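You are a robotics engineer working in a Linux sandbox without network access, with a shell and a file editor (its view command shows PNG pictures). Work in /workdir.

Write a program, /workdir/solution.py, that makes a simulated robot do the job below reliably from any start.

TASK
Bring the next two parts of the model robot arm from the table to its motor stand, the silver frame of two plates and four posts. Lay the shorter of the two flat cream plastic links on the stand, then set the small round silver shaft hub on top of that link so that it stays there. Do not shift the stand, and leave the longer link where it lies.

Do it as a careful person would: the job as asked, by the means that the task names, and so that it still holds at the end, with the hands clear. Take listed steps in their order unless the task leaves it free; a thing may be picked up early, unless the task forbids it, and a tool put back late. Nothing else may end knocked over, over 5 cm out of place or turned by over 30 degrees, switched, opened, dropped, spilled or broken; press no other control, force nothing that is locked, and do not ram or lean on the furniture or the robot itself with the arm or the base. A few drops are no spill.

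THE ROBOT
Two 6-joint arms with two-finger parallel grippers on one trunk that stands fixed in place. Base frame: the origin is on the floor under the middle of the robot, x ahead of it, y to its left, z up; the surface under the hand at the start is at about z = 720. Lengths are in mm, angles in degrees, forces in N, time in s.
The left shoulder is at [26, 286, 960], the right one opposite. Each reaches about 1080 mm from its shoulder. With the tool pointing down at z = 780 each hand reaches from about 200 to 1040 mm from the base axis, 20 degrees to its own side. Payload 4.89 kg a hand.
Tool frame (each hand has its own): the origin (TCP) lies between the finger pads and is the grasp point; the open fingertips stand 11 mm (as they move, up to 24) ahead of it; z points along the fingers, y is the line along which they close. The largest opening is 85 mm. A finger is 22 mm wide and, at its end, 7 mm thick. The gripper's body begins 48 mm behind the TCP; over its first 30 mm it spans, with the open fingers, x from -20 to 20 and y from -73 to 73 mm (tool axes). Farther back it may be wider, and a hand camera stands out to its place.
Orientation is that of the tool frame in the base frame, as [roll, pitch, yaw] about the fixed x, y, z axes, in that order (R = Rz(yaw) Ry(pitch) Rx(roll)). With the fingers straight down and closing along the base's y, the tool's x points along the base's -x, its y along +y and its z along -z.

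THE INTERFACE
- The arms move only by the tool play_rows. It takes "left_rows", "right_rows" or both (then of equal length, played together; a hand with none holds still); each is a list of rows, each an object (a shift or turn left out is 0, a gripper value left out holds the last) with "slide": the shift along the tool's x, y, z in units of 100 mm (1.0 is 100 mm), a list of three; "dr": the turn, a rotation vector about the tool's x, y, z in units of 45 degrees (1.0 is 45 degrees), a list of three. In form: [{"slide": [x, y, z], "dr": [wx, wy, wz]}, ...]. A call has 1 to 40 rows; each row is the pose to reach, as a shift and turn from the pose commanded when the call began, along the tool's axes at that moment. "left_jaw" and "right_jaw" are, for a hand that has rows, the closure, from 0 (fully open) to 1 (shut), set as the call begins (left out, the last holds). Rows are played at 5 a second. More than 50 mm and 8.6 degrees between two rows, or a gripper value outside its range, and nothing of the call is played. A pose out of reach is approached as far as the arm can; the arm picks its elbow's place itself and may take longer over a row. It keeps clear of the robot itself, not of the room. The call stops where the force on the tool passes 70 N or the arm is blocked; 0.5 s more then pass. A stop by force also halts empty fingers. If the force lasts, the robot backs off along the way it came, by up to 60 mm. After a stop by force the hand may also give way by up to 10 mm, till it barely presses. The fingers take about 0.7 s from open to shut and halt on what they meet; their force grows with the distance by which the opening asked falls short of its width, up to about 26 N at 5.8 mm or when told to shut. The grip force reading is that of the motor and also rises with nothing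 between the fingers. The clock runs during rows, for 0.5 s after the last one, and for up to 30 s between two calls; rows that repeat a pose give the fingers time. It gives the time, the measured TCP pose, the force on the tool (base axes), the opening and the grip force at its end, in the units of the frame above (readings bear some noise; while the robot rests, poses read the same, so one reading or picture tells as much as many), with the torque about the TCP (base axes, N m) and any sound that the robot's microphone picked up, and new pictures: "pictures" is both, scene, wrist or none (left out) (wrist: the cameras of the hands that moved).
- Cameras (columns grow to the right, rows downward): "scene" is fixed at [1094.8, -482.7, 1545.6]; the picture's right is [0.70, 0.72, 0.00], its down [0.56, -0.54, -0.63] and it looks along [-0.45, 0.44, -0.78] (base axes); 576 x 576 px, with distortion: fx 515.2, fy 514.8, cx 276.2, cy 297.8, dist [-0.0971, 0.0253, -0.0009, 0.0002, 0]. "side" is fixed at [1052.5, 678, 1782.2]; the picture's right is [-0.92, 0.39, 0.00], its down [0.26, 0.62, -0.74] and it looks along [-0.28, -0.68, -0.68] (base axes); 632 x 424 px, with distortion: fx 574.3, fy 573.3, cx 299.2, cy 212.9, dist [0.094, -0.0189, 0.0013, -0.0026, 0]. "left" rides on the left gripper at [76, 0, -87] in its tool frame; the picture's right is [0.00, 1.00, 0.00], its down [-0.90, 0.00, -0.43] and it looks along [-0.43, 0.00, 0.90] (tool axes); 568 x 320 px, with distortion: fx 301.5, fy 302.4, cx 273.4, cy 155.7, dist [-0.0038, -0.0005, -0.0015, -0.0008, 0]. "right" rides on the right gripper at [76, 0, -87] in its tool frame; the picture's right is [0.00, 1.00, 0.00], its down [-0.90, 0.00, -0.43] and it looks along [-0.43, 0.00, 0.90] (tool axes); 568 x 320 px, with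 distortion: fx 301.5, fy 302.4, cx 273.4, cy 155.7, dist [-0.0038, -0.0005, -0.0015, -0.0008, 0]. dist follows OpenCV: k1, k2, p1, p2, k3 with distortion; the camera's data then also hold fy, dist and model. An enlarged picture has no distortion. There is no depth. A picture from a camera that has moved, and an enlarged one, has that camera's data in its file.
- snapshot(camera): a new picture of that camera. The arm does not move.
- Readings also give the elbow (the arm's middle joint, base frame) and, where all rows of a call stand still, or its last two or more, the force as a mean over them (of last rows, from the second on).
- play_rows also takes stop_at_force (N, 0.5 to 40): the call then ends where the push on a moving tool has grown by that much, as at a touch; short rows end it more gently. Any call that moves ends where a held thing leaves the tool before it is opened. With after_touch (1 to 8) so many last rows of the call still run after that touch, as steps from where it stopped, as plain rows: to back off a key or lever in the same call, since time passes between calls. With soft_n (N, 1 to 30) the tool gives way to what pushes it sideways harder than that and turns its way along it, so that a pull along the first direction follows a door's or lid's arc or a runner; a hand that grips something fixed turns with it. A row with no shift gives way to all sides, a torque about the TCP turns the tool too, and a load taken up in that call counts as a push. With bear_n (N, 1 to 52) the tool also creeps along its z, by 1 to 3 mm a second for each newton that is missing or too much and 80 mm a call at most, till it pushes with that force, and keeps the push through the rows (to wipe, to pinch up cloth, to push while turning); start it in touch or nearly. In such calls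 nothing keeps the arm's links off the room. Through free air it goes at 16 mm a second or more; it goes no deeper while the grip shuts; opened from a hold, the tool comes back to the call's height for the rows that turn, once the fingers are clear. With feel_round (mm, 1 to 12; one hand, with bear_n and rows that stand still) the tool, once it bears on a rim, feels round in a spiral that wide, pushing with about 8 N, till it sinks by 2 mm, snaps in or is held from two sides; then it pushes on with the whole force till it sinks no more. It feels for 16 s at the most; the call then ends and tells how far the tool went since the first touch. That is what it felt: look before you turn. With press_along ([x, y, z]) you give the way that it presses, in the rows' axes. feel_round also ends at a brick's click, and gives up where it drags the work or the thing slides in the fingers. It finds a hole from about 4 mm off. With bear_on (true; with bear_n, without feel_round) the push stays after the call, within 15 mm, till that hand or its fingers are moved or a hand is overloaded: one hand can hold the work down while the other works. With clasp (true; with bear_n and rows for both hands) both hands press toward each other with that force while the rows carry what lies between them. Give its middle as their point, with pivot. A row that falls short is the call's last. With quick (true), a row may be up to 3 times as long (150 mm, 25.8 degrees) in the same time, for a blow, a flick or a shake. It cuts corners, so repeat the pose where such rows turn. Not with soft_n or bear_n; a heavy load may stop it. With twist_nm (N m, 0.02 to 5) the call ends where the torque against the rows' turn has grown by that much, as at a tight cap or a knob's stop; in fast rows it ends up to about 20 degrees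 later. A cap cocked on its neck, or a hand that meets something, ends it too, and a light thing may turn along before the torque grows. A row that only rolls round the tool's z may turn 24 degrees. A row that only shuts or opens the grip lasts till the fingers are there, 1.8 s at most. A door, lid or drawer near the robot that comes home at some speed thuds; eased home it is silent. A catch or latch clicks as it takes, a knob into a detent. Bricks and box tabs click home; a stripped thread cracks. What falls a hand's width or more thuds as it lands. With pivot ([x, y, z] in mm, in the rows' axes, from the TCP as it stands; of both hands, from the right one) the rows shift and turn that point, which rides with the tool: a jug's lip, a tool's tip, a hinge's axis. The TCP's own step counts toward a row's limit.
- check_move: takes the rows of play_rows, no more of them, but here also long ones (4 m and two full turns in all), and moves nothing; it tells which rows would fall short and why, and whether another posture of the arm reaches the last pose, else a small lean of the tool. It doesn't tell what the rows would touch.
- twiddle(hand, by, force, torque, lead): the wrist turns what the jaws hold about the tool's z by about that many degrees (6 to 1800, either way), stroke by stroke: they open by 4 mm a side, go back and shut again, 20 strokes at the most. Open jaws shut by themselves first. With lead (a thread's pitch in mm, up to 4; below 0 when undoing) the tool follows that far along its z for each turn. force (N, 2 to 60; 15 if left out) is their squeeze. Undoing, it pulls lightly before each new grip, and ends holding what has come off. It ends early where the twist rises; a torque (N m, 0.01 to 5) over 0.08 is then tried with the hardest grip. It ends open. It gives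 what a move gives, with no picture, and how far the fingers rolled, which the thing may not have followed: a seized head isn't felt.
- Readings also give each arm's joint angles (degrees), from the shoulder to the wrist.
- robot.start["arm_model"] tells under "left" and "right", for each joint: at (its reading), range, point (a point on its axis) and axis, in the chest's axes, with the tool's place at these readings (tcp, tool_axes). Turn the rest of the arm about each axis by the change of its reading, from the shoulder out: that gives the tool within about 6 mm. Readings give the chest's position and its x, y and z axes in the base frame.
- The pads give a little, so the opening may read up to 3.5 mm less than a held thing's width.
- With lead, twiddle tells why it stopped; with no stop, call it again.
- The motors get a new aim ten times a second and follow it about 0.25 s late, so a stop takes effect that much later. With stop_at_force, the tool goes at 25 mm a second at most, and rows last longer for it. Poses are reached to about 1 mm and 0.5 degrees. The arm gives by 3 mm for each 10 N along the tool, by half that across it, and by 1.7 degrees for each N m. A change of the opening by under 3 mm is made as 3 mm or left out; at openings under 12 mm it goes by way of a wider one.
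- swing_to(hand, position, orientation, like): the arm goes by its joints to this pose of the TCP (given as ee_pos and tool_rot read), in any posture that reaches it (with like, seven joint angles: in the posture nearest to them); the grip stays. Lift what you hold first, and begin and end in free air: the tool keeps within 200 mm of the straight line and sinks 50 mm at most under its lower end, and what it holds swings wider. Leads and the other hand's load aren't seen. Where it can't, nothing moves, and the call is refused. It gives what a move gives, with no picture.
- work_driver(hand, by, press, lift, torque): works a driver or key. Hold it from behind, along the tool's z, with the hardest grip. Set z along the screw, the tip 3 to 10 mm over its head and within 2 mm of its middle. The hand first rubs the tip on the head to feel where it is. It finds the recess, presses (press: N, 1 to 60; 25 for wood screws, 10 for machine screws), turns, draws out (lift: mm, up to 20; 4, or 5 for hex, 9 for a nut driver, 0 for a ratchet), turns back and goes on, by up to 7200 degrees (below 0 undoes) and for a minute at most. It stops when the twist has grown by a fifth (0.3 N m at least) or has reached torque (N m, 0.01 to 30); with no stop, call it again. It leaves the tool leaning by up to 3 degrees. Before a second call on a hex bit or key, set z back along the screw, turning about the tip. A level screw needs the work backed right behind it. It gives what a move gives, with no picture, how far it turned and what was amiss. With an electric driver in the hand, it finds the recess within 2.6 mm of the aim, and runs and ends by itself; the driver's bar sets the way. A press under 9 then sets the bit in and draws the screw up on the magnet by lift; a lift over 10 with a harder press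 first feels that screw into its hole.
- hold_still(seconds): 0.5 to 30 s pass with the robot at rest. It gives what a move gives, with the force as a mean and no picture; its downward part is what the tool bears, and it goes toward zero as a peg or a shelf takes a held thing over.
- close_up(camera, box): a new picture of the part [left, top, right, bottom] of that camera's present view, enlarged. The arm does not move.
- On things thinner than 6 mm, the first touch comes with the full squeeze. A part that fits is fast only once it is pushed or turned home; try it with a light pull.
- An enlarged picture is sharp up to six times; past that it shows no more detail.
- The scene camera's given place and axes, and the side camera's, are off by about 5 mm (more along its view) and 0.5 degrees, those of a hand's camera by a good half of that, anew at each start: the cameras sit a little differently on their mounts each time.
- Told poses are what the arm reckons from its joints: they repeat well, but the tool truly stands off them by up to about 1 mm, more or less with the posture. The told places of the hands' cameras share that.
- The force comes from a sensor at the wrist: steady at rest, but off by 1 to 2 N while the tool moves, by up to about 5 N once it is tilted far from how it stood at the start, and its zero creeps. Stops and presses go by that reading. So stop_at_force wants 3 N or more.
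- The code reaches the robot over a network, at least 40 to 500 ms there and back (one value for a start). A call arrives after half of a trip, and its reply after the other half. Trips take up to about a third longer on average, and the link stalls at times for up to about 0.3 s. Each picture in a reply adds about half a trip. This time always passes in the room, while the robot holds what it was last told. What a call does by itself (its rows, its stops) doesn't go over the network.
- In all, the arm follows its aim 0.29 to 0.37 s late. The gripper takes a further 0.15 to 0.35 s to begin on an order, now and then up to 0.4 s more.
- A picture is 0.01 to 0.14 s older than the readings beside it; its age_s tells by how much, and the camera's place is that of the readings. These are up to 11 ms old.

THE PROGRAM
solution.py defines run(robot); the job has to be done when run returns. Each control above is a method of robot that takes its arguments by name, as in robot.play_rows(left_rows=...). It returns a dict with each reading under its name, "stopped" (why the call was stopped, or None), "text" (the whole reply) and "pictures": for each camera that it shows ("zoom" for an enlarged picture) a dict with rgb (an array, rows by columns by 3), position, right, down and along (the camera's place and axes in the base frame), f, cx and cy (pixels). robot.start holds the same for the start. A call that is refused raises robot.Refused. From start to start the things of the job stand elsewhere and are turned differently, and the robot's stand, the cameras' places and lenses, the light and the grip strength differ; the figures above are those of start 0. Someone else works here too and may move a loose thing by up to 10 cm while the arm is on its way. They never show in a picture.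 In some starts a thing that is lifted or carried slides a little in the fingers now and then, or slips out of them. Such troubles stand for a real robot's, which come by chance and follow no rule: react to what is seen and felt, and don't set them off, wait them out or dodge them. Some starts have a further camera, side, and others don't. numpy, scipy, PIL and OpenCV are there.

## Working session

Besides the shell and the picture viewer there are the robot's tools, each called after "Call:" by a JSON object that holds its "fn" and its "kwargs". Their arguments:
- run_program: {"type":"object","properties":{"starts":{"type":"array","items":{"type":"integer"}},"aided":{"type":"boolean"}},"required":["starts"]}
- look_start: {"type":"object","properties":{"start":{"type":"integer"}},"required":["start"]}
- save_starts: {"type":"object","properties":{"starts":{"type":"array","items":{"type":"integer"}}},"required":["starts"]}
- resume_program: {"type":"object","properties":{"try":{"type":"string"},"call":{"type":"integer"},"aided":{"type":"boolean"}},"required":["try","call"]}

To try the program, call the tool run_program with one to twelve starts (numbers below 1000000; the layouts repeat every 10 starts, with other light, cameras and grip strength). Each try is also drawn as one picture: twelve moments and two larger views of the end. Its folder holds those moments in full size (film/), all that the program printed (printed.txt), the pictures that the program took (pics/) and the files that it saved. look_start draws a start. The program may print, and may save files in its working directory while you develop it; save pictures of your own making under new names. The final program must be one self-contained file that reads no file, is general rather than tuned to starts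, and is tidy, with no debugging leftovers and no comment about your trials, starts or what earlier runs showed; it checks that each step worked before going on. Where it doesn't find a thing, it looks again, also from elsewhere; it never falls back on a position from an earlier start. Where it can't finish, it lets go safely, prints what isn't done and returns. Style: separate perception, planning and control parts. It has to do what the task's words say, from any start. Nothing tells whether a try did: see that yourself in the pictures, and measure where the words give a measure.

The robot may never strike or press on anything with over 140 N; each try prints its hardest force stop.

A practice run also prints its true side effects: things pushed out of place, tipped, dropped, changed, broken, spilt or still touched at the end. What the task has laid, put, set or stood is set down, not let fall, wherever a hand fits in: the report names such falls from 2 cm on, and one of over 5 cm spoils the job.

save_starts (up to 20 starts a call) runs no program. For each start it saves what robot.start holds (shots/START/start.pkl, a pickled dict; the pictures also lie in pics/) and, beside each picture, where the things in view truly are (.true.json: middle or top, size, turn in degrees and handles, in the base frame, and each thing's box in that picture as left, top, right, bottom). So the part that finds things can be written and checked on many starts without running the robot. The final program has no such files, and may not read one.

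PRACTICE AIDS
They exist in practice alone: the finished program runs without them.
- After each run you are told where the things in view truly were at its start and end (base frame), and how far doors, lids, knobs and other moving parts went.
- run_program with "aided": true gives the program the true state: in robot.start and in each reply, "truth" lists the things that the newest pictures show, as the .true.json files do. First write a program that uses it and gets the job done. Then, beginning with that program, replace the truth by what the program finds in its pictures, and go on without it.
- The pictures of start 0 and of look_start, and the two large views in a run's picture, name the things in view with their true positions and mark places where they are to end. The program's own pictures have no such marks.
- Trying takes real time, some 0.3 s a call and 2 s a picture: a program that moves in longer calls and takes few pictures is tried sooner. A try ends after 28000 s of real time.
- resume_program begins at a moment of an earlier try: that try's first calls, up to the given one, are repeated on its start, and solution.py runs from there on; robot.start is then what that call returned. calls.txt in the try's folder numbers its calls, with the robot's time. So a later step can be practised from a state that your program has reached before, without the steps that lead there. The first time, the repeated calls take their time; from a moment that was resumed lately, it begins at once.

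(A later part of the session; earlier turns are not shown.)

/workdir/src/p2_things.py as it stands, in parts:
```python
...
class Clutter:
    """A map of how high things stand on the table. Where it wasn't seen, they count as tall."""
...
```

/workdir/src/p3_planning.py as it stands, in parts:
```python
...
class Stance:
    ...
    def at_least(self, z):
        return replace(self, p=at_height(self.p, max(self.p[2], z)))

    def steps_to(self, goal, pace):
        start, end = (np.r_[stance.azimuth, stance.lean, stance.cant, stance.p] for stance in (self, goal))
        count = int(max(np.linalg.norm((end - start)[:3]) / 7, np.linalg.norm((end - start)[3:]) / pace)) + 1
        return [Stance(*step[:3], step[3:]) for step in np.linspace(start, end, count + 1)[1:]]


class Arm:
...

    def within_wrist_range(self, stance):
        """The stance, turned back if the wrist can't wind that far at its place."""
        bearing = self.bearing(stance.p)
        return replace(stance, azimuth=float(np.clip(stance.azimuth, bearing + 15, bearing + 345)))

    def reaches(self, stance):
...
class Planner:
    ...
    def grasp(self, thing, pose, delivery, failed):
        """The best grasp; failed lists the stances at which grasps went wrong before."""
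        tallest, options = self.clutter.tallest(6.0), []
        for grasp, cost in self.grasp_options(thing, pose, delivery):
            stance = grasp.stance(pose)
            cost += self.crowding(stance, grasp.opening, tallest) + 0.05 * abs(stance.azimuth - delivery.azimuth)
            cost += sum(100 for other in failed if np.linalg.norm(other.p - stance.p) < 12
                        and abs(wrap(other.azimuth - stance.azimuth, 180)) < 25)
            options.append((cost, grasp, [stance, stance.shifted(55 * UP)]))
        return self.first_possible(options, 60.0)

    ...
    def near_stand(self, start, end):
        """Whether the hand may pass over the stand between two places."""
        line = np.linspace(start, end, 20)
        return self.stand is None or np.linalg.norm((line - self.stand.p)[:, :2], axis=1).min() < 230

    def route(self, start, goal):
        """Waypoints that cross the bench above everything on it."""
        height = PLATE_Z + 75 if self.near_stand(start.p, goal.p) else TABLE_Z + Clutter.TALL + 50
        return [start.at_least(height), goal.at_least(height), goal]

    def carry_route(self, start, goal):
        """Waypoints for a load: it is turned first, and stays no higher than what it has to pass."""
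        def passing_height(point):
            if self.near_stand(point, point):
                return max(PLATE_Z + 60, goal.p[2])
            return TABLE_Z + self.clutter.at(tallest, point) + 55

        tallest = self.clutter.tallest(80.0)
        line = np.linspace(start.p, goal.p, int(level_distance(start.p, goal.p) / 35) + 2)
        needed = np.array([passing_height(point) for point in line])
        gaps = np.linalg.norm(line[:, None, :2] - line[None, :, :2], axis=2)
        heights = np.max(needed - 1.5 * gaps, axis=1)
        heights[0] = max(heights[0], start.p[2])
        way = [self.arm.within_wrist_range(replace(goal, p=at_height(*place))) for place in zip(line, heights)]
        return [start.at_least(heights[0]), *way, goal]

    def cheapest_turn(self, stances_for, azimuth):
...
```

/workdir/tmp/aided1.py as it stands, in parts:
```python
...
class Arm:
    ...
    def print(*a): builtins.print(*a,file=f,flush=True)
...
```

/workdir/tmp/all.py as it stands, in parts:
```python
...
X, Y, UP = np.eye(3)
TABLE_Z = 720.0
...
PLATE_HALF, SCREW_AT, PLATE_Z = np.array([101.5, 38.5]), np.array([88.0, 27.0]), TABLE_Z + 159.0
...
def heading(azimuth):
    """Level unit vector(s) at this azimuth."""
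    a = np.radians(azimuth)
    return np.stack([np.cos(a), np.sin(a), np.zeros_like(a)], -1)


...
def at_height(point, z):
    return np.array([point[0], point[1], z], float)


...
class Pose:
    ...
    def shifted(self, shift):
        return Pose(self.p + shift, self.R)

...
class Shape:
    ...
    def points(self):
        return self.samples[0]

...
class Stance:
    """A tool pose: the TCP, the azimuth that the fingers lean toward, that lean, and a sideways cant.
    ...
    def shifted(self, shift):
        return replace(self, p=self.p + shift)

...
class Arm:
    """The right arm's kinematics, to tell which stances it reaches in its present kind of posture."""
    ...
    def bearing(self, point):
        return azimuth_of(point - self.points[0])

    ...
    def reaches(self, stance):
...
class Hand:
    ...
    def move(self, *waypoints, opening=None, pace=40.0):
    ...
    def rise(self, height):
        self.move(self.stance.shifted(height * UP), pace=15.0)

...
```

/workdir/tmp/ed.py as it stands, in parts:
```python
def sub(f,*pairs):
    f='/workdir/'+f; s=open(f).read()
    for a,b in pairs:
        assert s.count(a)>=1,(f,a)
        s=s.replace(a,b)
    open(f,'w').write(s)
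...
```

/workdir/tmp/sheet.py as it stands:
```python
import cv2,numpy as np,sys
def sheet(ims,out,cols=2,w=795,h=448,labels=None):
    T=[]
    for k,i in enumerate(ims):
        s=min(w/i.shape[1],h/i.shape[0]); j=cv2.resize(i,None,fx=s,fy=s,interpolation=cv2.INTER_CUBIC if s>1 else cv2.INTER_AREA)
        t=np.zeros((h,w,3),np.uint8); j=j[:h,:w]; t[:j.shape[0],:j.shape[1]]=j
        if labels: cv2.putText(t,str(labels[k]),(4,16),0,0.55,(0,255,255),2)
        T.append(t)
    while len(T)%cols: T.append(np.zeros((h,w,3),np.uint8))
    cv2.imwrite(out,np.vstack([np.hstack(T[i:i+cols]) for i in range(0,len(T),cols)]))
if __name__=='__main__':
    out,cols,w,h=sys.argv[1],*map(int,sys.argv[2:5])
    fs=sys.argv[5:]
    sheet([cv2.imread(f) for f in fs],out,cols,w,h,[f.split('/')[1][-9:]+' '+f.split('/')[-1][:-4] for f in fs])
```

```bash
cd /workdir && cat src/p4_control.py src/p5_job.py
```

```text
# ---------------------------------------------------------------- control

LEFT_PARKING = np.array([400.0, 520.0, 1150.0])
TOUCH_FORCE = 4.0


def tool_pose(reading, hand):
    roll, pitch, yaw = reading[hand + "_tool_rot"]
    return Pose(np.array(reading[hand + "_ee_pos"], float), turned(yaw, pitch, roll))


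def row(step):
    return {"slide": (step.p / 100).tolist(), "dr": (Rotation.from_matrix(step.R).as_rotvec(degrees=True) / 45).tolist()}


def park_left_arm(robot):
    tool = tool_pose(robot.start, "left")
    way = np.linspace(tool.p, LEFT_PARKING, int(np.linalg.norm(LEFT_PARKING - tool.p) / 40) + 2)[1:]
    robot.play_rows(left_rows=[row(tool.inverse() @ Pose(point, tool.R)) for point in way])


class Hand:
    """The right hand with its camera. It raises Mishap where it is blocked or loses its load."""

    def __init__(self, robot):
        self.robot, self.reading = robot, robot.start
        self.load_width = None
        self.camera_shifts = []

    @property
    def tool(self):
        return tool_pose(self.reading, "right")

    @property
    def stance(self):
        joints = self.reading["right_joint angles"]
        return Stance.of(self.tool, 180 + joints[0] - joints[-1])

    @property
    def opening(self):
        return self.reading["right_opening"]

    def play(self, poses, **options):
        """Plays one call and tells whether it was stopped."""
        rows = [row(self.tool.inverse() @ pose) for pose in poses]
        self.reading = self.robot.play_rows(right_rows=rows, **options)
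        stopped = bool(self.reading["stopped"])
        if stopped and self.load_width is not None and "left the tool" in self.reading["stopped"]:
            self.reading = self.robot.play_rows(right_rows=[{}] * 3)
        if self.load_width is not None and self.opening < 0.4 * self.load_width:
            self.load_width = None
            raise Mishap("the part slipped out of the fingers")
        return stopped

    def follow(self, path, **options):
        poses = [stance.pose for stance in path]
        return any(self.play(poses[k:k + 40], **options) for k in range(0, len(poses), 40))

    def move(self, *waypoints, opening=None, pace=40.0):
        path = [self.stance]
        for waypoint in waypoints:
            steps = path[-1].steps_to(waypoint, pace)
            if len(steps) > 1 or np.linalg.norm(waypoint.p - path[-1].p) > 2 or waypoint is waypoints[-1]:
                path += steps
        jaw = {} if opening is None else {"right_jaw": 1 - opening / FULL_OPENING}
        if self.follow(path[1:], **jaw) or np.linalg.norm(self.tool.p - waypoints[-1].p) > 12:
            raise Mishap("the arm didn't get to where it should")

    def rise(self, height):
        self.move(self.stance.shifted(height * UP), pace=15.0)

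    def feel(self, goal, slow_for=8.0):
        """Goes toward the goal, the last stretch slowly, and tells whether a touch ended that."""
        start = self.stance
        way = goal.p - start.p
        near = goal.shifted(-unit(way) * min(slow_for, np.linalg.norm(way)))
        return self.follow(start.steps_to(near, 5.0) + near.steps_to(goal, 2.0), stop_at_force=TOUCH_FORCE)

    def grip(self):
        self.play([self.tool] * 2, right_jaw=1.0)
        self.load_width = self.opening

    def release(self, opening):
        self.load_width = None
        self.play([self.tool] * 2, right_jaw=1 - min(opening / FULL_OPENING, 1.0))

    def view(self, picture):
        shift = np.median(self.camera_shifts, axis=0) if self.camera_shifts else np.zeros(3)
        return View({**picture, "position": picture["position"] + self.tool.R @ shift}, self.tool, self.opening)

    def look(self):
        picture = self.robot.snapshot(camera="right")["pictures"]["right"]
        if self.opening > FULL_OPENING - 2 and len(self.camera_shifts) < 5:
            shift = camera_shift(View(picture), self.tool, self.opening)
            self.camera_shifts += [] if shift is None else [shift]
        return self.view(picture)

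    def look_closely(self, point, radius):
        """An enlarged picture of what lies within a radius of a point."""
        lens = self.robot.start["pictures"]["right"]
        x, y, z = self.tool.inverse()(point) - CAMERA_AT
        depth = CAMERA_LOOKS @ [x, y, z]
        middle = np.array([y, np.cross(CAMERA_LOOKS, Y) @ [x, y, z]]) * lens["f"] / depth + [lens["cx"], lens["cy"]]
        size, half = np.array(lens["rgb"].shape[1::-1]), min(radius * lens["f"] / depth, 150)
        middle = np.clip(middle, half, size - half)
        box = np.r_[middle - half, middle + half].round().astype(int).tolist()
        return self.view(self.robot.close_up(camera="right", box=box)["pictures"]["zoom"])


# ---------------------------------------------------------------- the job

# Places to look at, each with the azimuth to look along: overlapping rounds, and further views from elsewhere.
TABLE_VIEWS = [([(580, 750)[k % 2], -440 + 80 * k, TABLE_Z], 90) for k in range(9)]
STAND_VIEWS = [([980, y, PLATE_Z - 40], 45) for y in (30, -100, -230)]
MORE_VIEWS = [(560, 100, 180), (560, -250, 180), (600, -500, 135), (800, -400, 60), (800, -100, 60), (800, 200, 60)]
ROUNDS = 8


class Job:
    def __init__(self, robot):
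        self.robot, self.hand, self.plan = robot, Hand(robot), Planner(Arm(robot.start))
        self.guesses = {LINK: [], HUB: []}   # where each part was last seen or left
        self.first_places = {}               # where each part was found at first
        self.laid_link = None                # the link's pose once it lies well on the stand
        self.load = None                     # the part in the hand, with its pose in the tool frame
        self.blocked = []                    # stances at which a grasp went wrong
        self.missed_at = None                # where a part didn't show in the last look before a grasp
        self.first_views = []                # the bench before anything was moved

    def do(self):
        park_left_arm(self.robot)
        table_views = self.look_at(TABLE_VIEWS)
        self.first_views = table_views + self.look_at(STAND_VIEWS)
        self.plan.clutter = Clutter(table_views)
        for thing in self.guesses:
            self.guesses[thing] = thing.sightings(table_views, TABLE_Z)[:2]
        for _ in range(ROUNDS):
            try:
                thing = self.next_part()
                if thing is None:
                    return
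                self.bring(thing)
            except Mishap as mishap:
                self.recover(mishap)
        if self.next_part() is not None:
            raise Stuck("too many tries went wrong")

    # Looking

    def go(self, stance, opening=FULL_OPENING):
        self.hand.move(*self.plan.route(self.hand.stance, stance), opening=opening)

    def look_at(self, places, distance=400.0):
        """Pictures of those places that the camera can be brought to."""
        views = []
        for target, azimuth in places:
            stance = self.plan.viewpoint(np.asarray(target, float), distance, azimuth)
            if stance is not None:
                self.go(stance)
                views.append(self.hand.look())
        return views

    def search(self, thing, floor):
        """Guesses from further views, each place seen from two sides."""
        for x, y, azimuth in MORE_VIEWS:
            views = self.look_at([([x, y + step, floor], azimuth) for step in (-50, 50)], 330.0)
            yield from thing.sightings(views, floor)[:2] if views else []

    def look_over_stand(self):
        """Finds the stand and gives a picture of its whole top."""
        def guesses():
            if self.plan.stand is None:
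                yield from STAND.sightings(self.first_views, PLATE_Z)[:2]
            else:
                yield self.plan.stand
            yield from STAND.sightings(self.look_at(STAND_VIEWS), PLATE_Z)[:2]
            yield from self.search(STAND, PLATE_Z)

        for guess in guesses():
            delivery = self.plan.delivery(guess.p, guess.yaw)
            views = self.look_at([(guess.p, delivery.azimuth)], 250.0) if delivery else []
            stand = STAND.track(guess, views) if views else None
            if stand is not None and weakest_support(STAND.shape, stand, views) > STAND.weakest:
                self.plan.stand = stand
                return views[0]
        raise Stuck("the stand wasn't found")

    def examine(self, thing, guess):
        """Looks at a part from two sides and gives its pose, or None where it isn't there."""
        middle, views = guess(thing.shape.middle), []
        for aside in (95.0, -95.0):
            stance = self.plan.viewpoint(middle, 225.0, min(self.hand.stance.azimuth, 120), aside)
            if stance is None:
                return None
            self.go(stance)
            views.append(self.hand.look_closely(middle, thing.shape.size + 28))
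        return thing.recognise(guess, views)

    def find(self, thing):
        def guesses():
            yield from self.guesses[thing]
            table_views = self.look_at(TABLE_VIEWS)
            yield from thing.landings(self.first_views, table_views + self.look_at(STAND_VIEWS))
            yield from thing.sightings(table_views, TABLE_Z)[:2]
            yield from self.search(thing, TABLE_Z)

        for guess in guesses():
            pose = self.examine(thing, guess)
            if pose is not None:
                self.guesses[thing] = [pose]
                return pose
        raise Stuck(f"the {thing.name} wasn't found")

    def next_part(self):
        """Inspects the stand and tells which part isn't in place yet, if any."""
        view = self.look_over_stand()
        if self.laid_link is not None:
            self.laid_link = LINK.track(self.laid_link, [view])
        if self.laid_link is None:
            link = self.part_on_stand(LINK, view, [PLATE_Z])
            if link is None or not lies_well(link, self.plan.stand):
                return LINK
            self.laid_link = link
            for earlier in self.first_views:
                earlier.hide(link(1.1 * LINK.shape.points))
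        hub = self.part_on_stand(HUB, view, PLATE_Z + np.array([LINK_HEIGHT, LINK_THICKNESS, 0.0]))
        return None if hub is not None and sits_well(hub, self.laid_link) else HUB

    def part_on_stand(self, thing, view, floors):
        for floor in floors:
            for guess in thing.sightings([view], floor, around(self.plan.stand.p, 150.0))[:2]:
                if (np.abs(self.plan.stand.inverse()(guess.p)[:2]) < PLATE_HALF + 10).all():
                    pose = self.examine(thing, guess)
                    if pose is not None:
                        self.guesses[thing] = [pose]
                        return pose
        return None

    # Handling

    def seat(self, thing):
        """Where on the stand a part belongs."""
        return self.plan.stand.p if thing is LINK else self.laid_link([BOSS_X, 0, LINK_HEIGHT])

    def bring(self, thing):
        delivery = needed(self.plan.delivery(self.seat(thing), (self.plan.stand if thing is LINK else self.laid_link).yaw))
        for _ in range(ROUNDS):
            try:
                pose = self.find(thing)
                if thing not in self.first_places:
                    self.first_places[thing] = pose.p
                    self.plan.clutter.erase(pose(thing.shape.points))
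                grasp = needed(self.plan.grasp(thing, pose, delivery, self.blocked))
                self.pick(thing, pose, grasp)
                if grasp.purpose == DELIVER:
                    break
                if grasp.purpose == TURN_OVER:
                    self.turn_over()
                else:
                    self.put_aside()
            except Mishap as mishap:
                self.recover(mishap)
        else:
            raise Stuck(f"the {thing.name} couldn't be picked up the right way")
        self.deliver(delivery.azimuth)

    def pick(self, thing, pose, grasp):
        hand = self.hand
        self.go(grasp.stance(pose).shifted((55 if pose.p[2] > PLATE_Z - 20 else 75) * UP), grasp.opening)
        blocked = hand.feel(grasp.stance(pose).shifted((grasp.sink + 22) * UP), slow_for=0.0)
        if not blocked and grasp.purpose == DELIVER:
            pose = self.last_look(thing, pose)
        aim = grasp.stance(pose)
        closing_drop = (finger_reach(grasp.hold.width) - finger_reach(grasp.opening)) * np.cos(np.radians(aim.lean))
        if not blocked and hand.feel(aim.shifted(-(closing_drop + 3) * UP)):
            aim = replace(aim, p=at_height(aim.p, hand.tool.p[2] + closing_drop + 0.2))
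            blocked = aim.p[2] > grasp.stance(pose).p[2] + max(grasp.sink - 2, 5)
        if blocked:
            self.blocked.append(grasp.stance(pose))
            raise Mishap(f"something is in the way of the fingers at the {thing.name}")
        hand.move(aim)
        hand.grip()
        if abs(hand.opening - grasp.hold.width) > 5:
            hand.release(grasp.opening)
            self.blocked.append(grasp.stance(pose))
            raise Mishap(f"the fingers didn't close on the {thing.name}")
        self.load = thing, hand.tool.inverse() @ pose
        hand.rise(25.0)
        if not self.check_load(hand.look()):
            raise Mishap(f"the {thing.name} doesn't sit well in the fingers")

    def last_look(self, thing, pose):
        """The part's pose as it shows from just above. Where it doesn't show twice over, the given pose stands."""
        now = thing.track(pose, [self.hand.look()])
        if now is not None and (thing is HUB or abs(wrap(now.yaw - pose.yaw)) < 6):
            return now
        if self.missed_at is not None and level_distance(self.missed_at, pose.p) < 4:
            return pose
        self.missed_at = pose.p
        raise Mishap(f"the {thing.name} is no longer where it was")

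    def check_load(self, view):
        """Measures how the part sits in the fingers and tells whether it still shows there."""
        thing, held = self.load
        rock = 3.0 if thing is LINK else 0.0
        pose = fit(thing.shape, self.hand.tool @ held, [view], 2.5, turn=rock, rise=rock / 2, rock=rock)
        shows = support(thing.shape, pose, [view]) > 0.25
        if shows:
            self.load = thing, self.hand.tool.inverse() @ pose
            view.hide(pose(thing.shape.points))
        return shows

    def over(self, angles, seat):
        """The stance that brings the load's footing onto a seat."""
        thing, held = self.load
        stance = angles.bringing(held(FOOTING[thing]), seat)
        return stance.shifted((seat[2] - lowest_of_load(thing, held, stance)) * UP)

    def deliver(self, azimuth):
        hand, thing = self.hand, self.load[0]
        angles = Stance(azimuth, hand.stance.lean)
        base = self.plan.stand if thing is LINK else self.laid_link
        lookout = self.over(angles, at_height(base.p - 33 * heading(azimuth), self.seat(thing)[2] + 18))
        hand.move(*self.plan.carry_route(hand.stance, lookout))
        view = hand.look()
        self.check_load(view)
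        base = (STAND if thing is LINK else LINK).track(base, [view])
        if base is None:
            raise Mishap(f"the place for the {thing.name} is no longer where it was")
        if thing is LINK:
            self.plan.stand = base
        else:
            self.laid_link = base
        self.set_down(self.over(angles, self.seat(thing)))

    def set_down(self, stance):
        """Lowers the load till it touches, and lets go."""
        hand, (thing, held) = self.hand, self.load
        hand.move(stance.shifted(10 * UP), pace=20.0)
        if not hand.feel(stance.shifted(-10 * UP), slow_for=20.0):
            raise Mishap(f"nothing bears the {thing.name}")
        self.guesses[thing] = [hand.tool @ held]
        self.load = None
        hand.release(hand.opening + 16)
        hand.rise(35.0)

    def spare_place(self):
        return self.plan.clutter.clearest_spot([self.plan.stand.p, *self.first_places.values()])

    def put_aside(self):
        hand, (thing, held) = self.hand, self.load
        spot = self.spare_place()
        above, down = needed(self.plan.putting_aside(thing, held, spot, hand.stance.azimuth))
        hand.move(*self.plan.carry_route(hand.stance, replace(above, lean=hand.stance.lean).shifted(20 * UP)), above)
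        self.set_down(down)

    def turn_over(self):
        """Swings the link past upright, stands its tip on the table and lays it back on its flat face."""
        hand, held = self.hand, self.load[1]
        pivot, spot = held(BIG_END.centre), self.spare_place()
        level, hanging, _ = needed(self.plan.turning_over(pivot, spot, hand.stance.azimuth))
        hand.move(*self.plan.carry_route(hand.stance, level), hanging)
        hand.feel(hanging.shifted((TABLE_Z - 4 - lowest_of_load(LINK, held, hanging)) * UP), slow_for=14.0)
        hand.follow(laying_back(hand.stance, pivot), stop_at_force=18.0)
        yaw = hand.stance.azimuth + 180
        self.guesses[LINK] = [Pose(at_height(hand.tool(pivot) - BOSS_X * heading(yaw), TABLE_Z), turned(yaw))]
        self.load = None
        hand.release(hand.opening + 16)
        hand.rise(35.0)

    def recover(self, mishap):
        """Brings the hand into free air, empty."""
        print(f"Trying again: {mishap}.")
        for _ in range(3):
            if self.load is not None and self.hand.load_width is None:
                self.guesses[self.load[0]], self.load = [], None
            try:
                if self.load is not None:
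                    self.put_aside()
                else:
                    self.hand.rise(30.0)
                return
            except Mishap as further:
                print(f"Trying again: {further}.")
        raise Stuck("the hand couldn't be freed")

    def withdraw(self):
        if self.load is not None:
            self.recover("the part has to be put down")
        self.go(Stance(self.hand.stance.azimuth, 25.0, p=np.array([600.0, -250.0, 1100.0])))


def needed(plan):
    if plan is None:
        raise Mishap("the arm doesn't reach there")
    return plan


def run(robot):
    job = Job(robot)
    try:
        job.do()
        print("Done: the short link lies on the stand and the shaft hub stands on it.")
    except (Stuck, Mishap, robot.Refused) as reason:
        left = "the shaft hub isn't on the link" if job.laid_link is not None else "neither part is in place"
        print(f"Not done, {left}: {reason}.")
    try:
        job.withdraw()
    except (Stuck, Mishap, robot.Refused) as reason:
        print(f"The hand couldn't be withdrawn: {reason}.")
```

```bash
cd /workdir && cat tmp/dev_tail.py tmp/drop.py tmp/tr.sh tmp/common.py; ls runs | tail -20
```

```text
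# ---- development wrapper (not part of the final file)
_run = run
def run(robot):
    import pickle, time, traceback, sys
    log = []; tr = open('trace.txt', 'w'); last = {}
    np.set_printoptions(precision=1, suppress=True, linewidth=200)
    def note(*a): print(*a, file=tr, flush=True)
    def where():
        f = sys._getframe(2); n = []
        while f:
            if f.f_code.co_name not in ('play', 'follow', '<genexpr>', 'run', 'do', 'w', 'go', '<module>', 'guesses', '<listcomp>') and f.f_globals is globals(): n.append(f.f_code.co_name)
            f = f.f_back
        return '/'.join(n[::-1][-3:])
    class Proxy:
        start = robot.start; Refused = robot.Refused
        def __getattr__(s, name):
            def w(**k):
                r = getattr(robot, name)(**k); tag = where()
                if 'right_ee_pos' in r: last.update({a: b for a, b in r.items() if a.startswith('right') or a == 'time_s'})
                e = dict(last); e.update(r); e['tag'] = tag; e['args'] = {a: b for a, b in k.items() if 'rows' not in a}; e['call'] = len(log) + 1; e.pop('text', None); log.append(e)
                if name == 'play_rows':
                    j = r['right_joint angles']; st = Stance.of(tool_pose(r, 'right'), 180 + j[0] - j[-1])
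                    note(len(log), r['time_s'], tag, st.p, '%.0f %.0f %.0f' % (st.azimuth, st.lean, st.cant), 'w', r['right_opening'], 'Fz', r['right_ft_force'][2], 'corner %.1f' % st.pose(st.corner(r['right_opening']))[2], (r['stopped'] or '')[:75], r.get('heard', ''))
                else: note(len(log), name, tag)
                for t in r.get('truth', []):
                    if t['name'] in ('short link', 'shaft hub', 'motor stand'):
                        v = (t['centre'], t['yaw'], t['tilt'], t['foot_top_z'])
                        if last.get(t['name']) != v: note('     TRUE', t['name'], *v)
                        last[t['name']] = v
                return r
            return w
    def spy(cls, name, show):
        fn = getattr(cls, name)
        def w(*a, **k):
            t = time.process_time(); out = fn(*a, **k); note('   ', name, show(out, *a), '(%.1fs)' % (time.process_time() - t)); return out
        setattr(cls, name, w)
    def ps(p): return 'None' if p is None else '%s y%.0f t%.1f' % (p.p, p.yaw, p.tilt)
    def sup(th, p, v): return '' if p is None or not v else ' s%.2f w%.2f' % (support(th.shape, p, v), weakest_support(th.shape, p, v))
    if not hasattr(Thing, '_spied'):
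        Thing._spied = True
        spy(Thing, 'sightings', lambda o, th, v, z, *a: '%s z%d ' % (th.name, z) + '; '.join(ps(p) + sup(th, p, [u for u in v if u.sees(p(th.skin)).mean() > .5]) for p in o))
        spy(Thing, 'landings', lambda o, th, *a: '; '.join(str(p(th.shape.middle)) for p in o))
        spy(Thing, 'recognise', lambda o, th, g, v, *a: th.name + ' ' + ps(o) + sup(th, o, v))
        spy(Thing, 'track', lambda o, th, g, v: th.name + ' ' + ps(o) + sup(th, o, v))
        spy(Job, 'check_load', lambda o, j, v: str(o) + ' ' + ps(j.hand.tool @ j.load[1]))
        spy(Planner, 'grasp', lambda o, *a: '%s w%.0f az%.0f lean%.0f cant%.0f sink%.1f' % (o.purpose, o.hold.width, o.angles.azimuth, o.angles.lean, o.angles.cant, o.sink))
        spy(Planner, 'delivery', lambda o, *a: 'az%.0f lean%.0f' % (o.azimuth, o.lean))
        spy(Job, 'recover', lambda o, j, m: 'RECOVERED from ' + str(m))
    try:
        (test if 'test' in globals() else _run)(Proxy())
    except Exception:
        note(traceback.format_exc()); print(traceback.format_exc()[-600:])
    finally:
        pickle.dump(log, open('log.pkl', 'wb'))


def test(robot):
    """Practice only: lets the parts fall on purpose at random moments of their carries."""
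    rnd = np.random.default_rng(int(abs(np.sum(robot.start['pictures']['scene']['position'])) * 1000))
    left = {LINK: DROPS[0], HUB: DROPS[1]}
    deliver = Job.deliver
    def patched(job, azimuth):
        hand, thing = job.hand, job.load[0]
        if not left[thing]:
            return deliver(job, azimuth)
        left[thing] -= 1
        angles = Stance(azimuth, hand.stance.lean)
        base = job.plan.stand if thing is LINK else job.laid_link
        lookout = job.over(angles, at_height(base.p - 33 * heading(azimuth), job.seat(thing)[2] + 18))
        path = [hand.stance]
        for w in job.plan.carry_route(hand.stance, lookout):
            st = path[-1].steps_to(w, 40.)
            if len(st) > 1 or np.linalg.norm(w.p - path[-1].p) > 2: path += st
        d = np.array([level_distance(s.p, lookout.p) for s in path])
        k = int(np.argmin(np.abs(d - rnd.uniform(*SPAN)) - 1e-3 * np.arange(len(d))))
        hand.follow(path[1:k + 1] or [path[0]])
        hand.load_width = None
        tip = rnd.uniform(-1, 1, 2) * TIP
        if TIP and path[k].p[2] > 800:
            try: hand.move(replace(path[k], lean=path[k].lean - abs(tip[0]), cant=tip[1] / 2))
            except Mishap: pass
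        hand.follow([hand.stance] * 6, right_jaw=1 - (hand.opening + 8) / 85)
        hand.play([hand.tool] * 5)
        t = [t for c in ('scene', 'right') for t in robot.snapshot(camera=c).get('truth', []) if t['name'] == thing.name][:1]
        print('dropped', thing.name, '->', [(x['centre'], x['yaw'], x['tilt']) for x in t])
        raise Mishap('drop')
    Job.deliver = patched
    try: _run(robot)
    finally: Job.deliver = deliver
#!/bin/bash
# tr.sh RUN [from-call] [to-call] : key lines of a trace
awk -v a=${2:-0} -v b=${3:-99999} '{ if ($1 ~ /^[0-9]+$/) c=$1; if (c<a||c>b) next;
 if ($0 ~ /snapshot|close_up|    delivery|look_at\/move|examine\/move|track motor|TRUE motor/ && $0 !~ /stopped/) next;
 if ($0 ~ /TRUE/) { t=$0; next } ; if (t!="") { print t; t="" } ; print }' /workdir/runs/$1/trace.txt | sed -E 's/stopped in row [0-9]+ \(right hand\): the force on the tool changed.*/TOUCH/; s/stopped in row [0-9]+ \(right hand\): the held thing left.*/LEFT/; s/ \([0-9.]+s\)//; s/  +/ /g; s/short link/link/g; s/shaft hub/hub/g; s/\.0([],])/\1/g; s/ Fz [-0-9.]+//; s/bring\///' | cut -c1-200
import sys,pickle,glob,time,numpy as np,cv2
sys.path.insert(0,'/workdir/tmp')
from sheet import sheet
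src=''.join(open(f).read() for f in sorted(glob.glob('/workdir/src/p*.py')))
open('/workdir/tmp/all.py','w').write(src); exec(compile(src,'/workdir/tmp/all.py','exec'))
np.set_printoptions(precision=1,suppress=True)
def toolof(r): return Pose(np.array(r['right_ee_pos']),Rotation.from_euler('xyz',r['right_tool_rot'],degrees=True).as_matrix())
def viewof(r,off=np.zeros(3)):
    p=dict(r['pictures']['right']); p['position']=p['position']+toolof(r).R@off
    return View(p,toolof(r),r['right_opening'])
def calib(L): r=L[0]; return camera_shift(View(r['pictures']['right']),toolof(r),r['right_opening'])
def truthof(r,name):
    t=[t for t in r['truth'] if t['name']==name]
    if not t: return None
    t=t[0]; c=np.array(t['centre'],float)
    if name=='motor stand': return Pose(at_height(c,879),turned(t['yaw']))
    if t['tilt']>20: return None
    return Pose(at_height(c,t['foot_top_z'][0]),turned(t['yaw']))
def draw(view,items,scale=2,mask=True):
    im=view.rgb[:,:,::-1].astype(np.uint8).copy()
    if mask: im[view.clear==0]=im[view.clear==0]//2+np.array([0,0,60],np.uint8)
    im=cv2.resize(im,None,fx=scale,fy=scale,interpolation=cv2.INTER_CUBIC)
    for shape,pose,col in items:
        eye=pose.inverse()(view.position); P,_,A,B,K=shape.samples
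        facing=sum((f@eye>np.sum(f*P,1)).astype(int) for f in (A,B))
        sh=K[np.arange(len(facing)),facing]>0
        for u in (view.project(pose(P[sh]))+.5)*scale-.5: cv2.circle(im,tuple(np.clip(u*8,-9999,99999).round().astype(int)),10,col,-1,cv2.LINE_AA,3)
    return im
006_start0
007_start20
008_start21
008_start22
008_start23
008_start24
008_start25
008_start26
008_start27
008_start28
008_start29
009_start28
009_start30
010_start28
010_start33
010_start35
011_start30
011_start31
011_start33
011_start35
```

```bash
cd /workdir && tmp/tr.sh 011_start33 | tail -32; echo ------; tmp/tr.sh 011_start35 | tail -42
```

```text
 sightings link z879 
 recognise link [457.3 -63.9 720. ] y107 t0.0 s0.76 w0.72
 grasp deliver w44 az113 lean25 cant0 sink4.1
32 47.4 pick/move [467.5 -95.4 820.2] 112 25 0 w 64.0 corner 799.2 
33 50.3 pick/feel [466.7 -96. 771.3] 112 25 0 w 64.0 corner 750.3 
 track link [457.6 -64.4 720. ] y107 t0.0 s0.83 w0.80
35 53.1 pick/feel [466.9 -96.1 740.9] 113 25 -0 w 64.4 corner 720.0 TOUCH
36 54.0 pick/move [467.4 -97.3 744.2] 112 25 0 w 64.4 corner 723.3 
37 56.4 pick/grip [467.3 -97.1 744.7] 112 25 0 w 43.6 corner 719.9 
 TRUE link [457, -64, 729] 107.0 0 [720, 737]
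38 57.5 pick/rise/move [467. -97.2 769. ] 112 25 0 w 43.6 corner 744.2 
 TRUE link [457, -64, 753] 107.0 0 [745, 762]
 check_load True [456.8 -64. 744.6] y107 t0.4
40 62.4 test/patched [ 716.8 -154.9 914.2] 80 25 0 w 43.6 corner 889.4 
 TRUE link [726, -121, 897] 75.0 2 [886, 907]
41 63.9 patched/move [ 716.9 -155.4 913.6] 80 -0 -6 w 43.6 corner 891.5 
 TRUE link [727, -132, 883] 71.0 28 [848, 918]
42 66.2 test/patched [ 716.9 -155.3 913.8] 80 -0 -6 w 51.6 corner 893.0 
 TRUE link [712, -141, 764] 29.0 22 [734, 794]
43 68.0 test/patched [ 716.9 -155.3 913.8] 80 -0 -6 w 51.6 corner 893.0 
46 69.5 recover/rise/move [ 716.5 -155.4 943.5] 80 -0 -6 w 51.6 corner 922.7 
 recover RECOVERED from drop
 sightings link z879 
 landings [ 682. -152. 736.]; [ 742. -124. 760.]; [458. -40. 728.]; [ 654. -212. 864.]
 recognise link None
 recognise link [ 713.6 -137.5 756.1] y28 t23.0 s0.75 w0.41
 grasp put aside w32 az38 lean-35 cant11 sink13.0
81 123.6 pick/move [ 743.8 -132.8 953.7] 39 -31 10 w 45.2 corner 929.6 
82 124.8 recover/rise/move [ 741.2 -134. 963.3] 39 -31 10 w 45.2 corner 939.2 
83 125.9 recover/rise/move [ 739.8 -134.4 972.7] 39 -31 10 w 45.2 corner 948.5 
84 127.0 recover/rise/move [ 738.1 -135.1 982.3] 39 -30 10 w 45.2 corner 958.1 
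85 129.8 test/withdraw/move [ 600.1 -250. 1099.7] 39 25 0 w 85.2 corner 1085.2 
------
159 259.4 pick/feel [699.1 -20. 743.8] 40 45 -0 w 40.5 corner 720.0 TOUCH
160 260.4 pick/move [699.1 -20. 744.6] 40 45 -0 w 40.5 corner 720.8 
161 262.2 pick/grip [698.9 -19.9 744.9] 40 45 0 w 19.2 corner 719.8 
162 263.3 pick/rise/move [698.6 -20.4 769.6] 40 45 -0 w 19.2 corner 744.5 
 TRUE hub [707, -14, 751] -149.0 0 [745, 757]
 check_load True [706. -13.4 744.7] y11 t0.1
164 265.9 test/patched [806.7 -73.5 863.2] 40 45 -0 w 19.2 corner 838.1 
 TRUE hub [814, -67, 844] -149.0 3 [838, 851]
165 267.7 patched/move [806. -73. 864.1] 40 17 16 w 19.2 corner 838.5 
 TRUE hub [802, -68, 843] -141.0 34 [831, 855]
166 270.0 test/patched [806.3 -73. 863.5] 40 17 16 w 27.3 corner 838.3 thud
 TRUE hub [784, -80, 728] -137.0 140 [715, 740]
167 272.0 test/patched [806.3 -73. 863.5] 40 17 16 w 27.3 corner 838.3 
170 273.9 recover/rise/move [805.8 -73.1 893.3] 40 17 16 w 27.3 corner 868.1 
 recover RECOVERED from drop
 track link [1042.1 -149.8 879. ] y-130 t0.0 s0.74 w0.64
 sightings hub z896 
 sightings hub z888 
 sightings hub z879 [1081.5 -67.1 879. ] y10 t0.0 s0.34 w0.29
 recognise hub None
 landings [786. -80. 728.]; [ 690. -112. 896.]; [ 606. -172. 728.]; [670. -32. 856.]
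 recognise hub [780. -82.4 732.8] y-130 t139.9 s0.63 w0.55
 grasp put aside w20 az206 lean0 cant-0 sink9.1
205 339.1 pick/move [783.1 -80.7 820.4] 206 -0 0 w 34.5 corner 797.0 
206 341.9 pick/feel [782.6 -81.4 776.3] 206 -0 -0 w 34.5 corner 752.9 
207 343.4 pick/feel [782.5 -81.5 768.1] 206 -0 -0 w 34.5 corner 744.7 TOUCH
208 344.7 recover/rise/move [781.6 -81.5 797.5] 206 -0 -0 w 34.5 corner 774.1 
 recover RECOVERED from something is in the way of the fingers at the hub
 recognise hub [781.3 -81.3 733. ] y122 t138.7 s0.62 w0.51
 grasp put aside w20 az205 lean0 cant-0 sink9.2
213 360.3 pick/move [783.5 -80.7 819.5] 205 -0 0 w 33.9 corner 796.0 
214 363.1 pick/feel [783.5 -80.7 776.3] 205 -0 0 w 33.9 corner 752.8 
215 364.6 pick/feel [783.8 -80.1 768.1] 205 -0 0 w 34.5 corner 744.7 TOUCH
216 366.0 recover/rise/move [783.4 -80.3 797.7] 205 -0 0 w 34.5 corner 774.3 
 recover RECOVERED from something is in the way of the fingers at the hub
 recognise hub [781.6 -81.2 733.3] y123 t139.2 s0.57 w0.52
 grasp put aside w20 az186 lean25 cant-0 sink9.1
221 378.9 pick/move [867.1 -99.6 953.8] 122 25 -0 w 33.9 corner 927.9 
222 380.0 recover/rise/move [866. -99.9 962.6] 122 25 -1 w 33.9 corner 936.7 
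223 381.1 recover/rise/move [ 864.7 -100.9 972.2] 122 25 -1 w 33.9 corner 946.3 
224 382.3 recover/rise/move [ 862.6 -100.8 981.8] 122 25 -1 w 33.9 corner 955.9 
225 385.2 test/withdraw/move [ 599.9 -249.9 1099.4] 121 25 -0 w 85.2 corner 1084.9 
```

```bash
cd /workdir && cat src/p2_things.py
```

```text
# ---------------------------------------------------------------- perception: things

BENCH = np.array([350.0, -600.0]), np.array([1200.0, 350.0])
FLOORS = (TABLE_Z, PLATE_Z, PLATE_Z + LINK_THICKNESS, PLATE_Z + LINK_HEIGHT)


@dataclass(eq=False)
class Thing:
    """What is needed to find a thing and to tell how it lies."""
    name: str
    shape: Shape
    face_z: float       # the height of the face whose outline is searched for
    cell: float         # the cell size of that search
    yaws: range         # and the turns that it tries
    skin: np.ndarray    # points that show the thing's colour
    yellow: tuple       # the range of log(green / blue) there
    weakest: float      # the support that each of its quarters has at the least
    rests: tuple        # the attitudes in which it may come to lie

    def has_colour(self, pose, view):
        red, green, blue = np.log(np.median(view.colours(pose(self.skin)), 0) + 10)
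        return abs(red - green) < 0.15 and self.yellow[0] < green - blue < self.yellow[1]

    def outlines(self, views, floor, area, count):
        level = Level(area, floor + self.face_z, self.cell)
        return outline_matches(self.shape, self.face_z, level, views, self.yaws, count)

    def sightings(self, views, floor, area=BENCH):
        """Where it seems to lie flat on the level surface at height floor, the likeliest first."""
        scored = []
        for guess in self.outlines(views, floor, area, 8):
            seeing = [view for view in views if view.sees(guess(self.skin)).mean() > 0.5]
            if seeing:
                pose = self.follow(guess, seeing)
                if any(self.has_colour(pose, view) for view in seeing):
                    scored.append((weakest_support(self.shape, pose, seeing), pose))
        return [pose for score, pose in sorted(scored, key=lambda pair: -pair[0]) if score > 0.28]

    def landings(self, earlier, later):
        """Where it may have fallen to between two rounds of the same views, the likeliest first."""
        return [Pose(place - self.shape.middle, turned())
                for place in changed_places(earlier, later, BENCH, self.shape.size, 4)]

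    def follow(self, pose, views):
        """The best level shift and turn of a known pose; its height is kept."""
        found = fit(self.shape, pose, views, 3.0, turn=2.0, rise=self.shape.size / 40)
        return Pose(at_height(found.p, pose.p[2]), found.R)

    def track(self, pose, views):
        """Its present pose if it still shows near the given one, else None."""
        found = self.follow(pose, views)
        return found if support(self.shape, found, views) > 0.4 else None

    def best_attitude(self, place, views, rival):
        """Of a rival pose and of all ways to lie at about a place, the one with the most evidence."""
        def ranked(poses):
            return sorted(poses, key=lambda pose: -evidence(self.shape, pose, views))

        middle, floor = place(self.shape.middle), self.shape.lowest(place)
        seeds = [place] + [self.shape.resting(middle, turned(place.yaw) @ rest, floor) for rest in self.rests]
        rough = ranked(fit(self.shape, seed, views, 3.0, turn=3.0, rise=3.0, rock=5.0, rounds=7) for seed in seeds)
        fine = [fit(self.shape, pose, views, 1.5, turn=2.0, rise=2.0, rock=4.0) for pose in rough[:4]]
        return ranked([rival, *fine])[0]

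    def recognise(self, guess, views):
        """The full pose that explains pictures from several sides best, or None where it isn't there."""
        def places():
            yield guess
            yield pose
            for rise in (0.0, -10.0, 10.0):
                yield from self.outlines(views, self.shape.lowest(guess) + rise, around(guess.p, 2 * self.shape.size), 1)

        pose = guess
        for place in places():
            pose = self.best_attitude(place, views, pose)
            whole = support(self.shape, pose, views) > 0.45 and weakest_support(self.shape, pose, views) > self.weakest
            plain = all(stray_edges(self.shape, pose, view) < 0.55 for view in views)
            if whole and plain and any(self.has_colour(pose, view) for view in views):
                return self.settled(pose)
        return None

    def settled(self, pose):
        """A pose that is upright, or on a known surface, but for the error of measuring, made exactly so."""
        if pose.tilt > 2 + 100 / self.shape.size:
            return pose
        origin = pose(self.shape.middle) - turned(pose.yaw) @ self.shape.middle
        floor = min(FLOORS, key=lambda floor: abs(floor - origin[2]))
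        return Pose(at_height(origin, floor) if abs(floor - origin[2]) < 4 else origin, turned(pose.yaw))


LINK = Thing("short link", link_shape(), LINK_THICKNESS, 2.5, range(0, 360, 5),
             np.array([[x, y, LINK_THICKNESS / 2] for x in range(-10, 36, 5) for y in (-6, 0, 6)]), (-0.02, 0.35), 0.38,
             tuple(turned(0, pitch, flip + roll) for flip in (0, 180)
                   for pitch, roll in ((0, 0), (15, 0), (-15, 0), (0, 25), (0, -25))))
HUB = Thing("shaft hub", hub_shape(), FLANGE_HEIGHT, 1.2, range(1),
            7 * heading(np.arange(0, 360, 20)) + FLANGE_HEIGHT / 2 * UP, (-0.08, 0.16), 0.28,
            (turned(), turned(roll=180.0), *(turned(yaw, tilt) for tilt in (90, 140) for yaw in range(0, 360, 20))))
STAND = Thing("motor stand", stand_shape(), 0.0, 2.5, range(0, 180, 2),
              np.array([[x, y, 0.0] for x in range(-70, 71, 10) for y in (-32, 32)]), (-0.12, 0.12), 0.2, ())


class Clutter:
    """A map of how high things stand on the table. Where it wasn't seen, they count as tall."""
    CELL, TALL = 3.0, 75.0

    def __init__(self, views):
        self.views = [copy(view) for view in views]
        self.places = Level(BENCH, TABLE_Z, self.CELL).places
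        self.unseen = sum(view.sees(self.places) for view in views) < 2
        self.measure()

    def measure(self):
        points = edge_points(self.views, self.places, self.TALL)
        columns, rows = self.cells(points).T
        self.heights = np.where(self.unseen, self.TALL, -1.0)
        for height in np.arange(-4.0, self.TALL, 4.0):
            votes = np.zeros(self.heights.shape)
            np.add.at(votes, (rows, columns), points[:, 2] > TABLE_Z + height - 2)
            borne_out = (votes > 0) & (cv2.boxFilter(votes, -1, (3, 3), normalize=False) >= 4)
            self.heights[borne_out & ~self.unseen] = max(height, 0.0)

    def erase(self, points):
        """Leaves out a thing that is going to be taken from its place."""
        for view in self.views:
            view.hide(points)
        self.measure()

    def cells(self, points):
        cells = ((np.asarray(points)[..., :2] - BENCH[0]) / self.CELL).round().astype(np.int32)
        return np.clip(cells, 0, np.array(self.places.shape[1::-1]) - 1)

    def at(self, image, points):
        cells = self.cells(points)
        return image[cells[..., 1], cells[..., 0]]

    def tallest(self, within):
        """For each cell, the greatest height within a distance of it."""
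        width = 2 * round(within / self.CELL) + 1
        return cv2.dilate(self.heights, cv2.getStructuringElement(cv2.MORPH_ELLIPSE, (width, width)))

    def clearest_spot(self, on_table):
        """The place farthest from all things and edges, between or close by places known to be on the table."""
        outside = np.ones(self.heights.shape, np.uint8)
        cv2.fillConvexPoly(outside, cv2.convexHull(self.cells(on_table)), 0)
        room, astray = (self.CELL * cv2.distanceTransform(free.astype(np.uint8), cv2.DIST_L2, 3)
                        for free in (self.heights < 0, outside))
        score = np.where(astray < 60, np.minimum(room, 120) - 0.1 * astray, -1)
        return self.places.reshape(-1, 3)[np.argmax(score)].astype(float)
```

```bash
cd /workdir && cat > tmp/t20.py <<'EOF'
exec(open('tmp/common.py').read())
S=pickle.load(open('shots/5/start.pkl','rb')) if glob.glob('shots/5/start.pkl') else None
print(glob.glob('shots/*')[:20])
arm=Arm(S)
print(arm.points[0], arm.points[1], arm.ranges)
for st in [Stance(122,25,0,np.array([867.,-100,954])),Stance(39,-31,10,np.array([744.,-133,954])),Stance(38,-35,11,np.array([744.,-133,850]))]:
    t=time.time()
    for back in range(0,200,10):
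        s=st.shifted(-back*heading(arm.bearing(st.p)))
        if arm.reaches(s): print('back',back,time.time()-t); break
EOF
python3 tmp/t20.py
```

```text
['shots/3', 'shots/8', 'shots/5', 'shots/17', 'shots/9', 'shots/2', 'shots/11', 'shots/13', 'shots/6', 'shots/14', 'shots/19', 'shots/7', 'shots/0', 'shots/10', 'shots/18', 'shots/15', 'shots/12', 'shots/16', 'shots/4', 'shots/1']
[  60.  -420.   960.1] [  62.  -282.   960.1] [[-170.  170.]
 [ -95.  112.]
 [   2.  164.]
 [ -66.  273.]
 [-170.  170.]
 [-175.  175.]]
back 20 0.004721164703369141
back 10 0.0023212432861328125
back 10 0.0019452571868896484
```

```bash
cd /workdir && cat tmp/ed.py && cat > tmp/e1.py <<'EOF'
import sys; sys.path.insert(0,'tmp'); from ed import *
P3='src/p3_planning.py'; P5='src/p5_job.py'
sub(P3,'''    def within_wrist_range(self, stance):
        """The stance, turned back if the wrist can't wind that far at its place."""
        bearing = self.bearing(stance.p)
        return replace(stance, azimuth=float(np.clip(stance.azimuth, bearing + 15, bearing + 345)))
''','''    def within_reach(self, stance):
        """The stance, turned back where the wrist can't wind that far and drawn in where the arm is too short."""
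        bearing = self.bearing(stance.p)
        stance = replace(stance, azimuth=float(np.clip(stance.azimuth, bearing + 8, bearing + 352)))
        drawn_in = (stance.shifted(-back * heading(bearing)) for back in range(0, 200, 8))
        return next(filter(self.reaches, drawn_in), stance)
''')
sub(P3,'''    def route(self, start, goal):
        """Waypoints that cross the bench above everything on it."""
        height = PLATE_Z + 75 if self.near_stand(start.p, goal.p) else TABLE_Z + Clutter.TALL + 50
        return [start.at_least(height), goal.at_least(height), goal]
''','''    def passable(self, *waypoints):
        """The way through waypoints in short steps, all of them within the arm's reach."""
        steps = [step for start, end in zip(waypoints, waypoints[1:]) for step in start.steps_to(end, 40.0)]
        return [*map(self.arm.within_reach, steps[:-1]), steps[-1]]

    def route(self, start, goal):
        """A way that crosses the bench above everything on it."""
        height = PLATE_Z + 75 if self.near_stand(start.p, goal.p) else TABLE_Z + Clutter.TALL + 50
        return self.passable(start, start.at_least(height), goal.at_least(height), goal)
''')
sub(P3,'''        """Waypoints for a load: it is turned first''','''        """A way for a load: it is turned first''')
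sub(P3,'''        way = [self.arm.within_wrist_range(replace(goal, p=at_height(*place))) for place in zip(line, heights)]
        return [start.at_least(heights[0]), *way, goal]
''','''        way = [self.arm.within_reach(replace(goal, p=at_height(*place))) for place in zip(line, heights)]
        return self.passable(start, start.at_least(heights[0]), *way, goal)
''')
sub(P3,"cost += sum(100 for other in failed","cost += sum(300 for other in failed")
sub(P5,'''                    self.hand.rise(30.0)
''','''                    self.hand.move(self.plan.arm.within_reach(self.hand.stance.shifted(30 * UP)), pace=15.0)
''')
EOF
python3 tmp/e1.py && cat src/p1_perception.py
```

```text
def sub(f,*pairs):
    f='/workdir/'+f; s=open(f).read()
    for a,b in pairs:
        assert s.count(a)>=1,(f,a)
        s=s.replace(a,b)
    open(f,'w').write(s)
def between(f,a,b,new):
    f='/workdir/'+f; s=open(f).read(); i=s.index(a); j=s.index(b,i) if b else len(s)
    open(f,'w').write(s[:i]+new+s[j:])Traceback (most recent call last):
  File "/workdir/tmp/e1.py", line 3, in <module>
    sub(P3,'''    def within_wrist_range(self, stance):
    ~~~^^^^^^^^^^^^^^^^^^^^^^^^^^^^^^^^^^^^^^^^^^^^^^^^
            """The stance, turned back if the wrist can't wind that far at its place."""
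            ^^^^^^^^^^^^^^^^^^^^^^^^^^^^^^^^^^^^^^^^^^^^^^^^^^^^^^^^^^^^^^^^^^^^^^^^^^^^
    ...<7 lines>...
            return next(filter(self.reaches, drawn_in), stance)
            ^^^^^^^^^^^^^^^^^^^^^^^^^^^^^^^^^^^^^^^^^^^^^^^^^^^
    ''')
    ^^^^
  File "/workdir/tmp/ed.py", line 3, in sub
    for a,b in pairs:
        ^^^
ValueError: too many values to unpack (expected 2)
```

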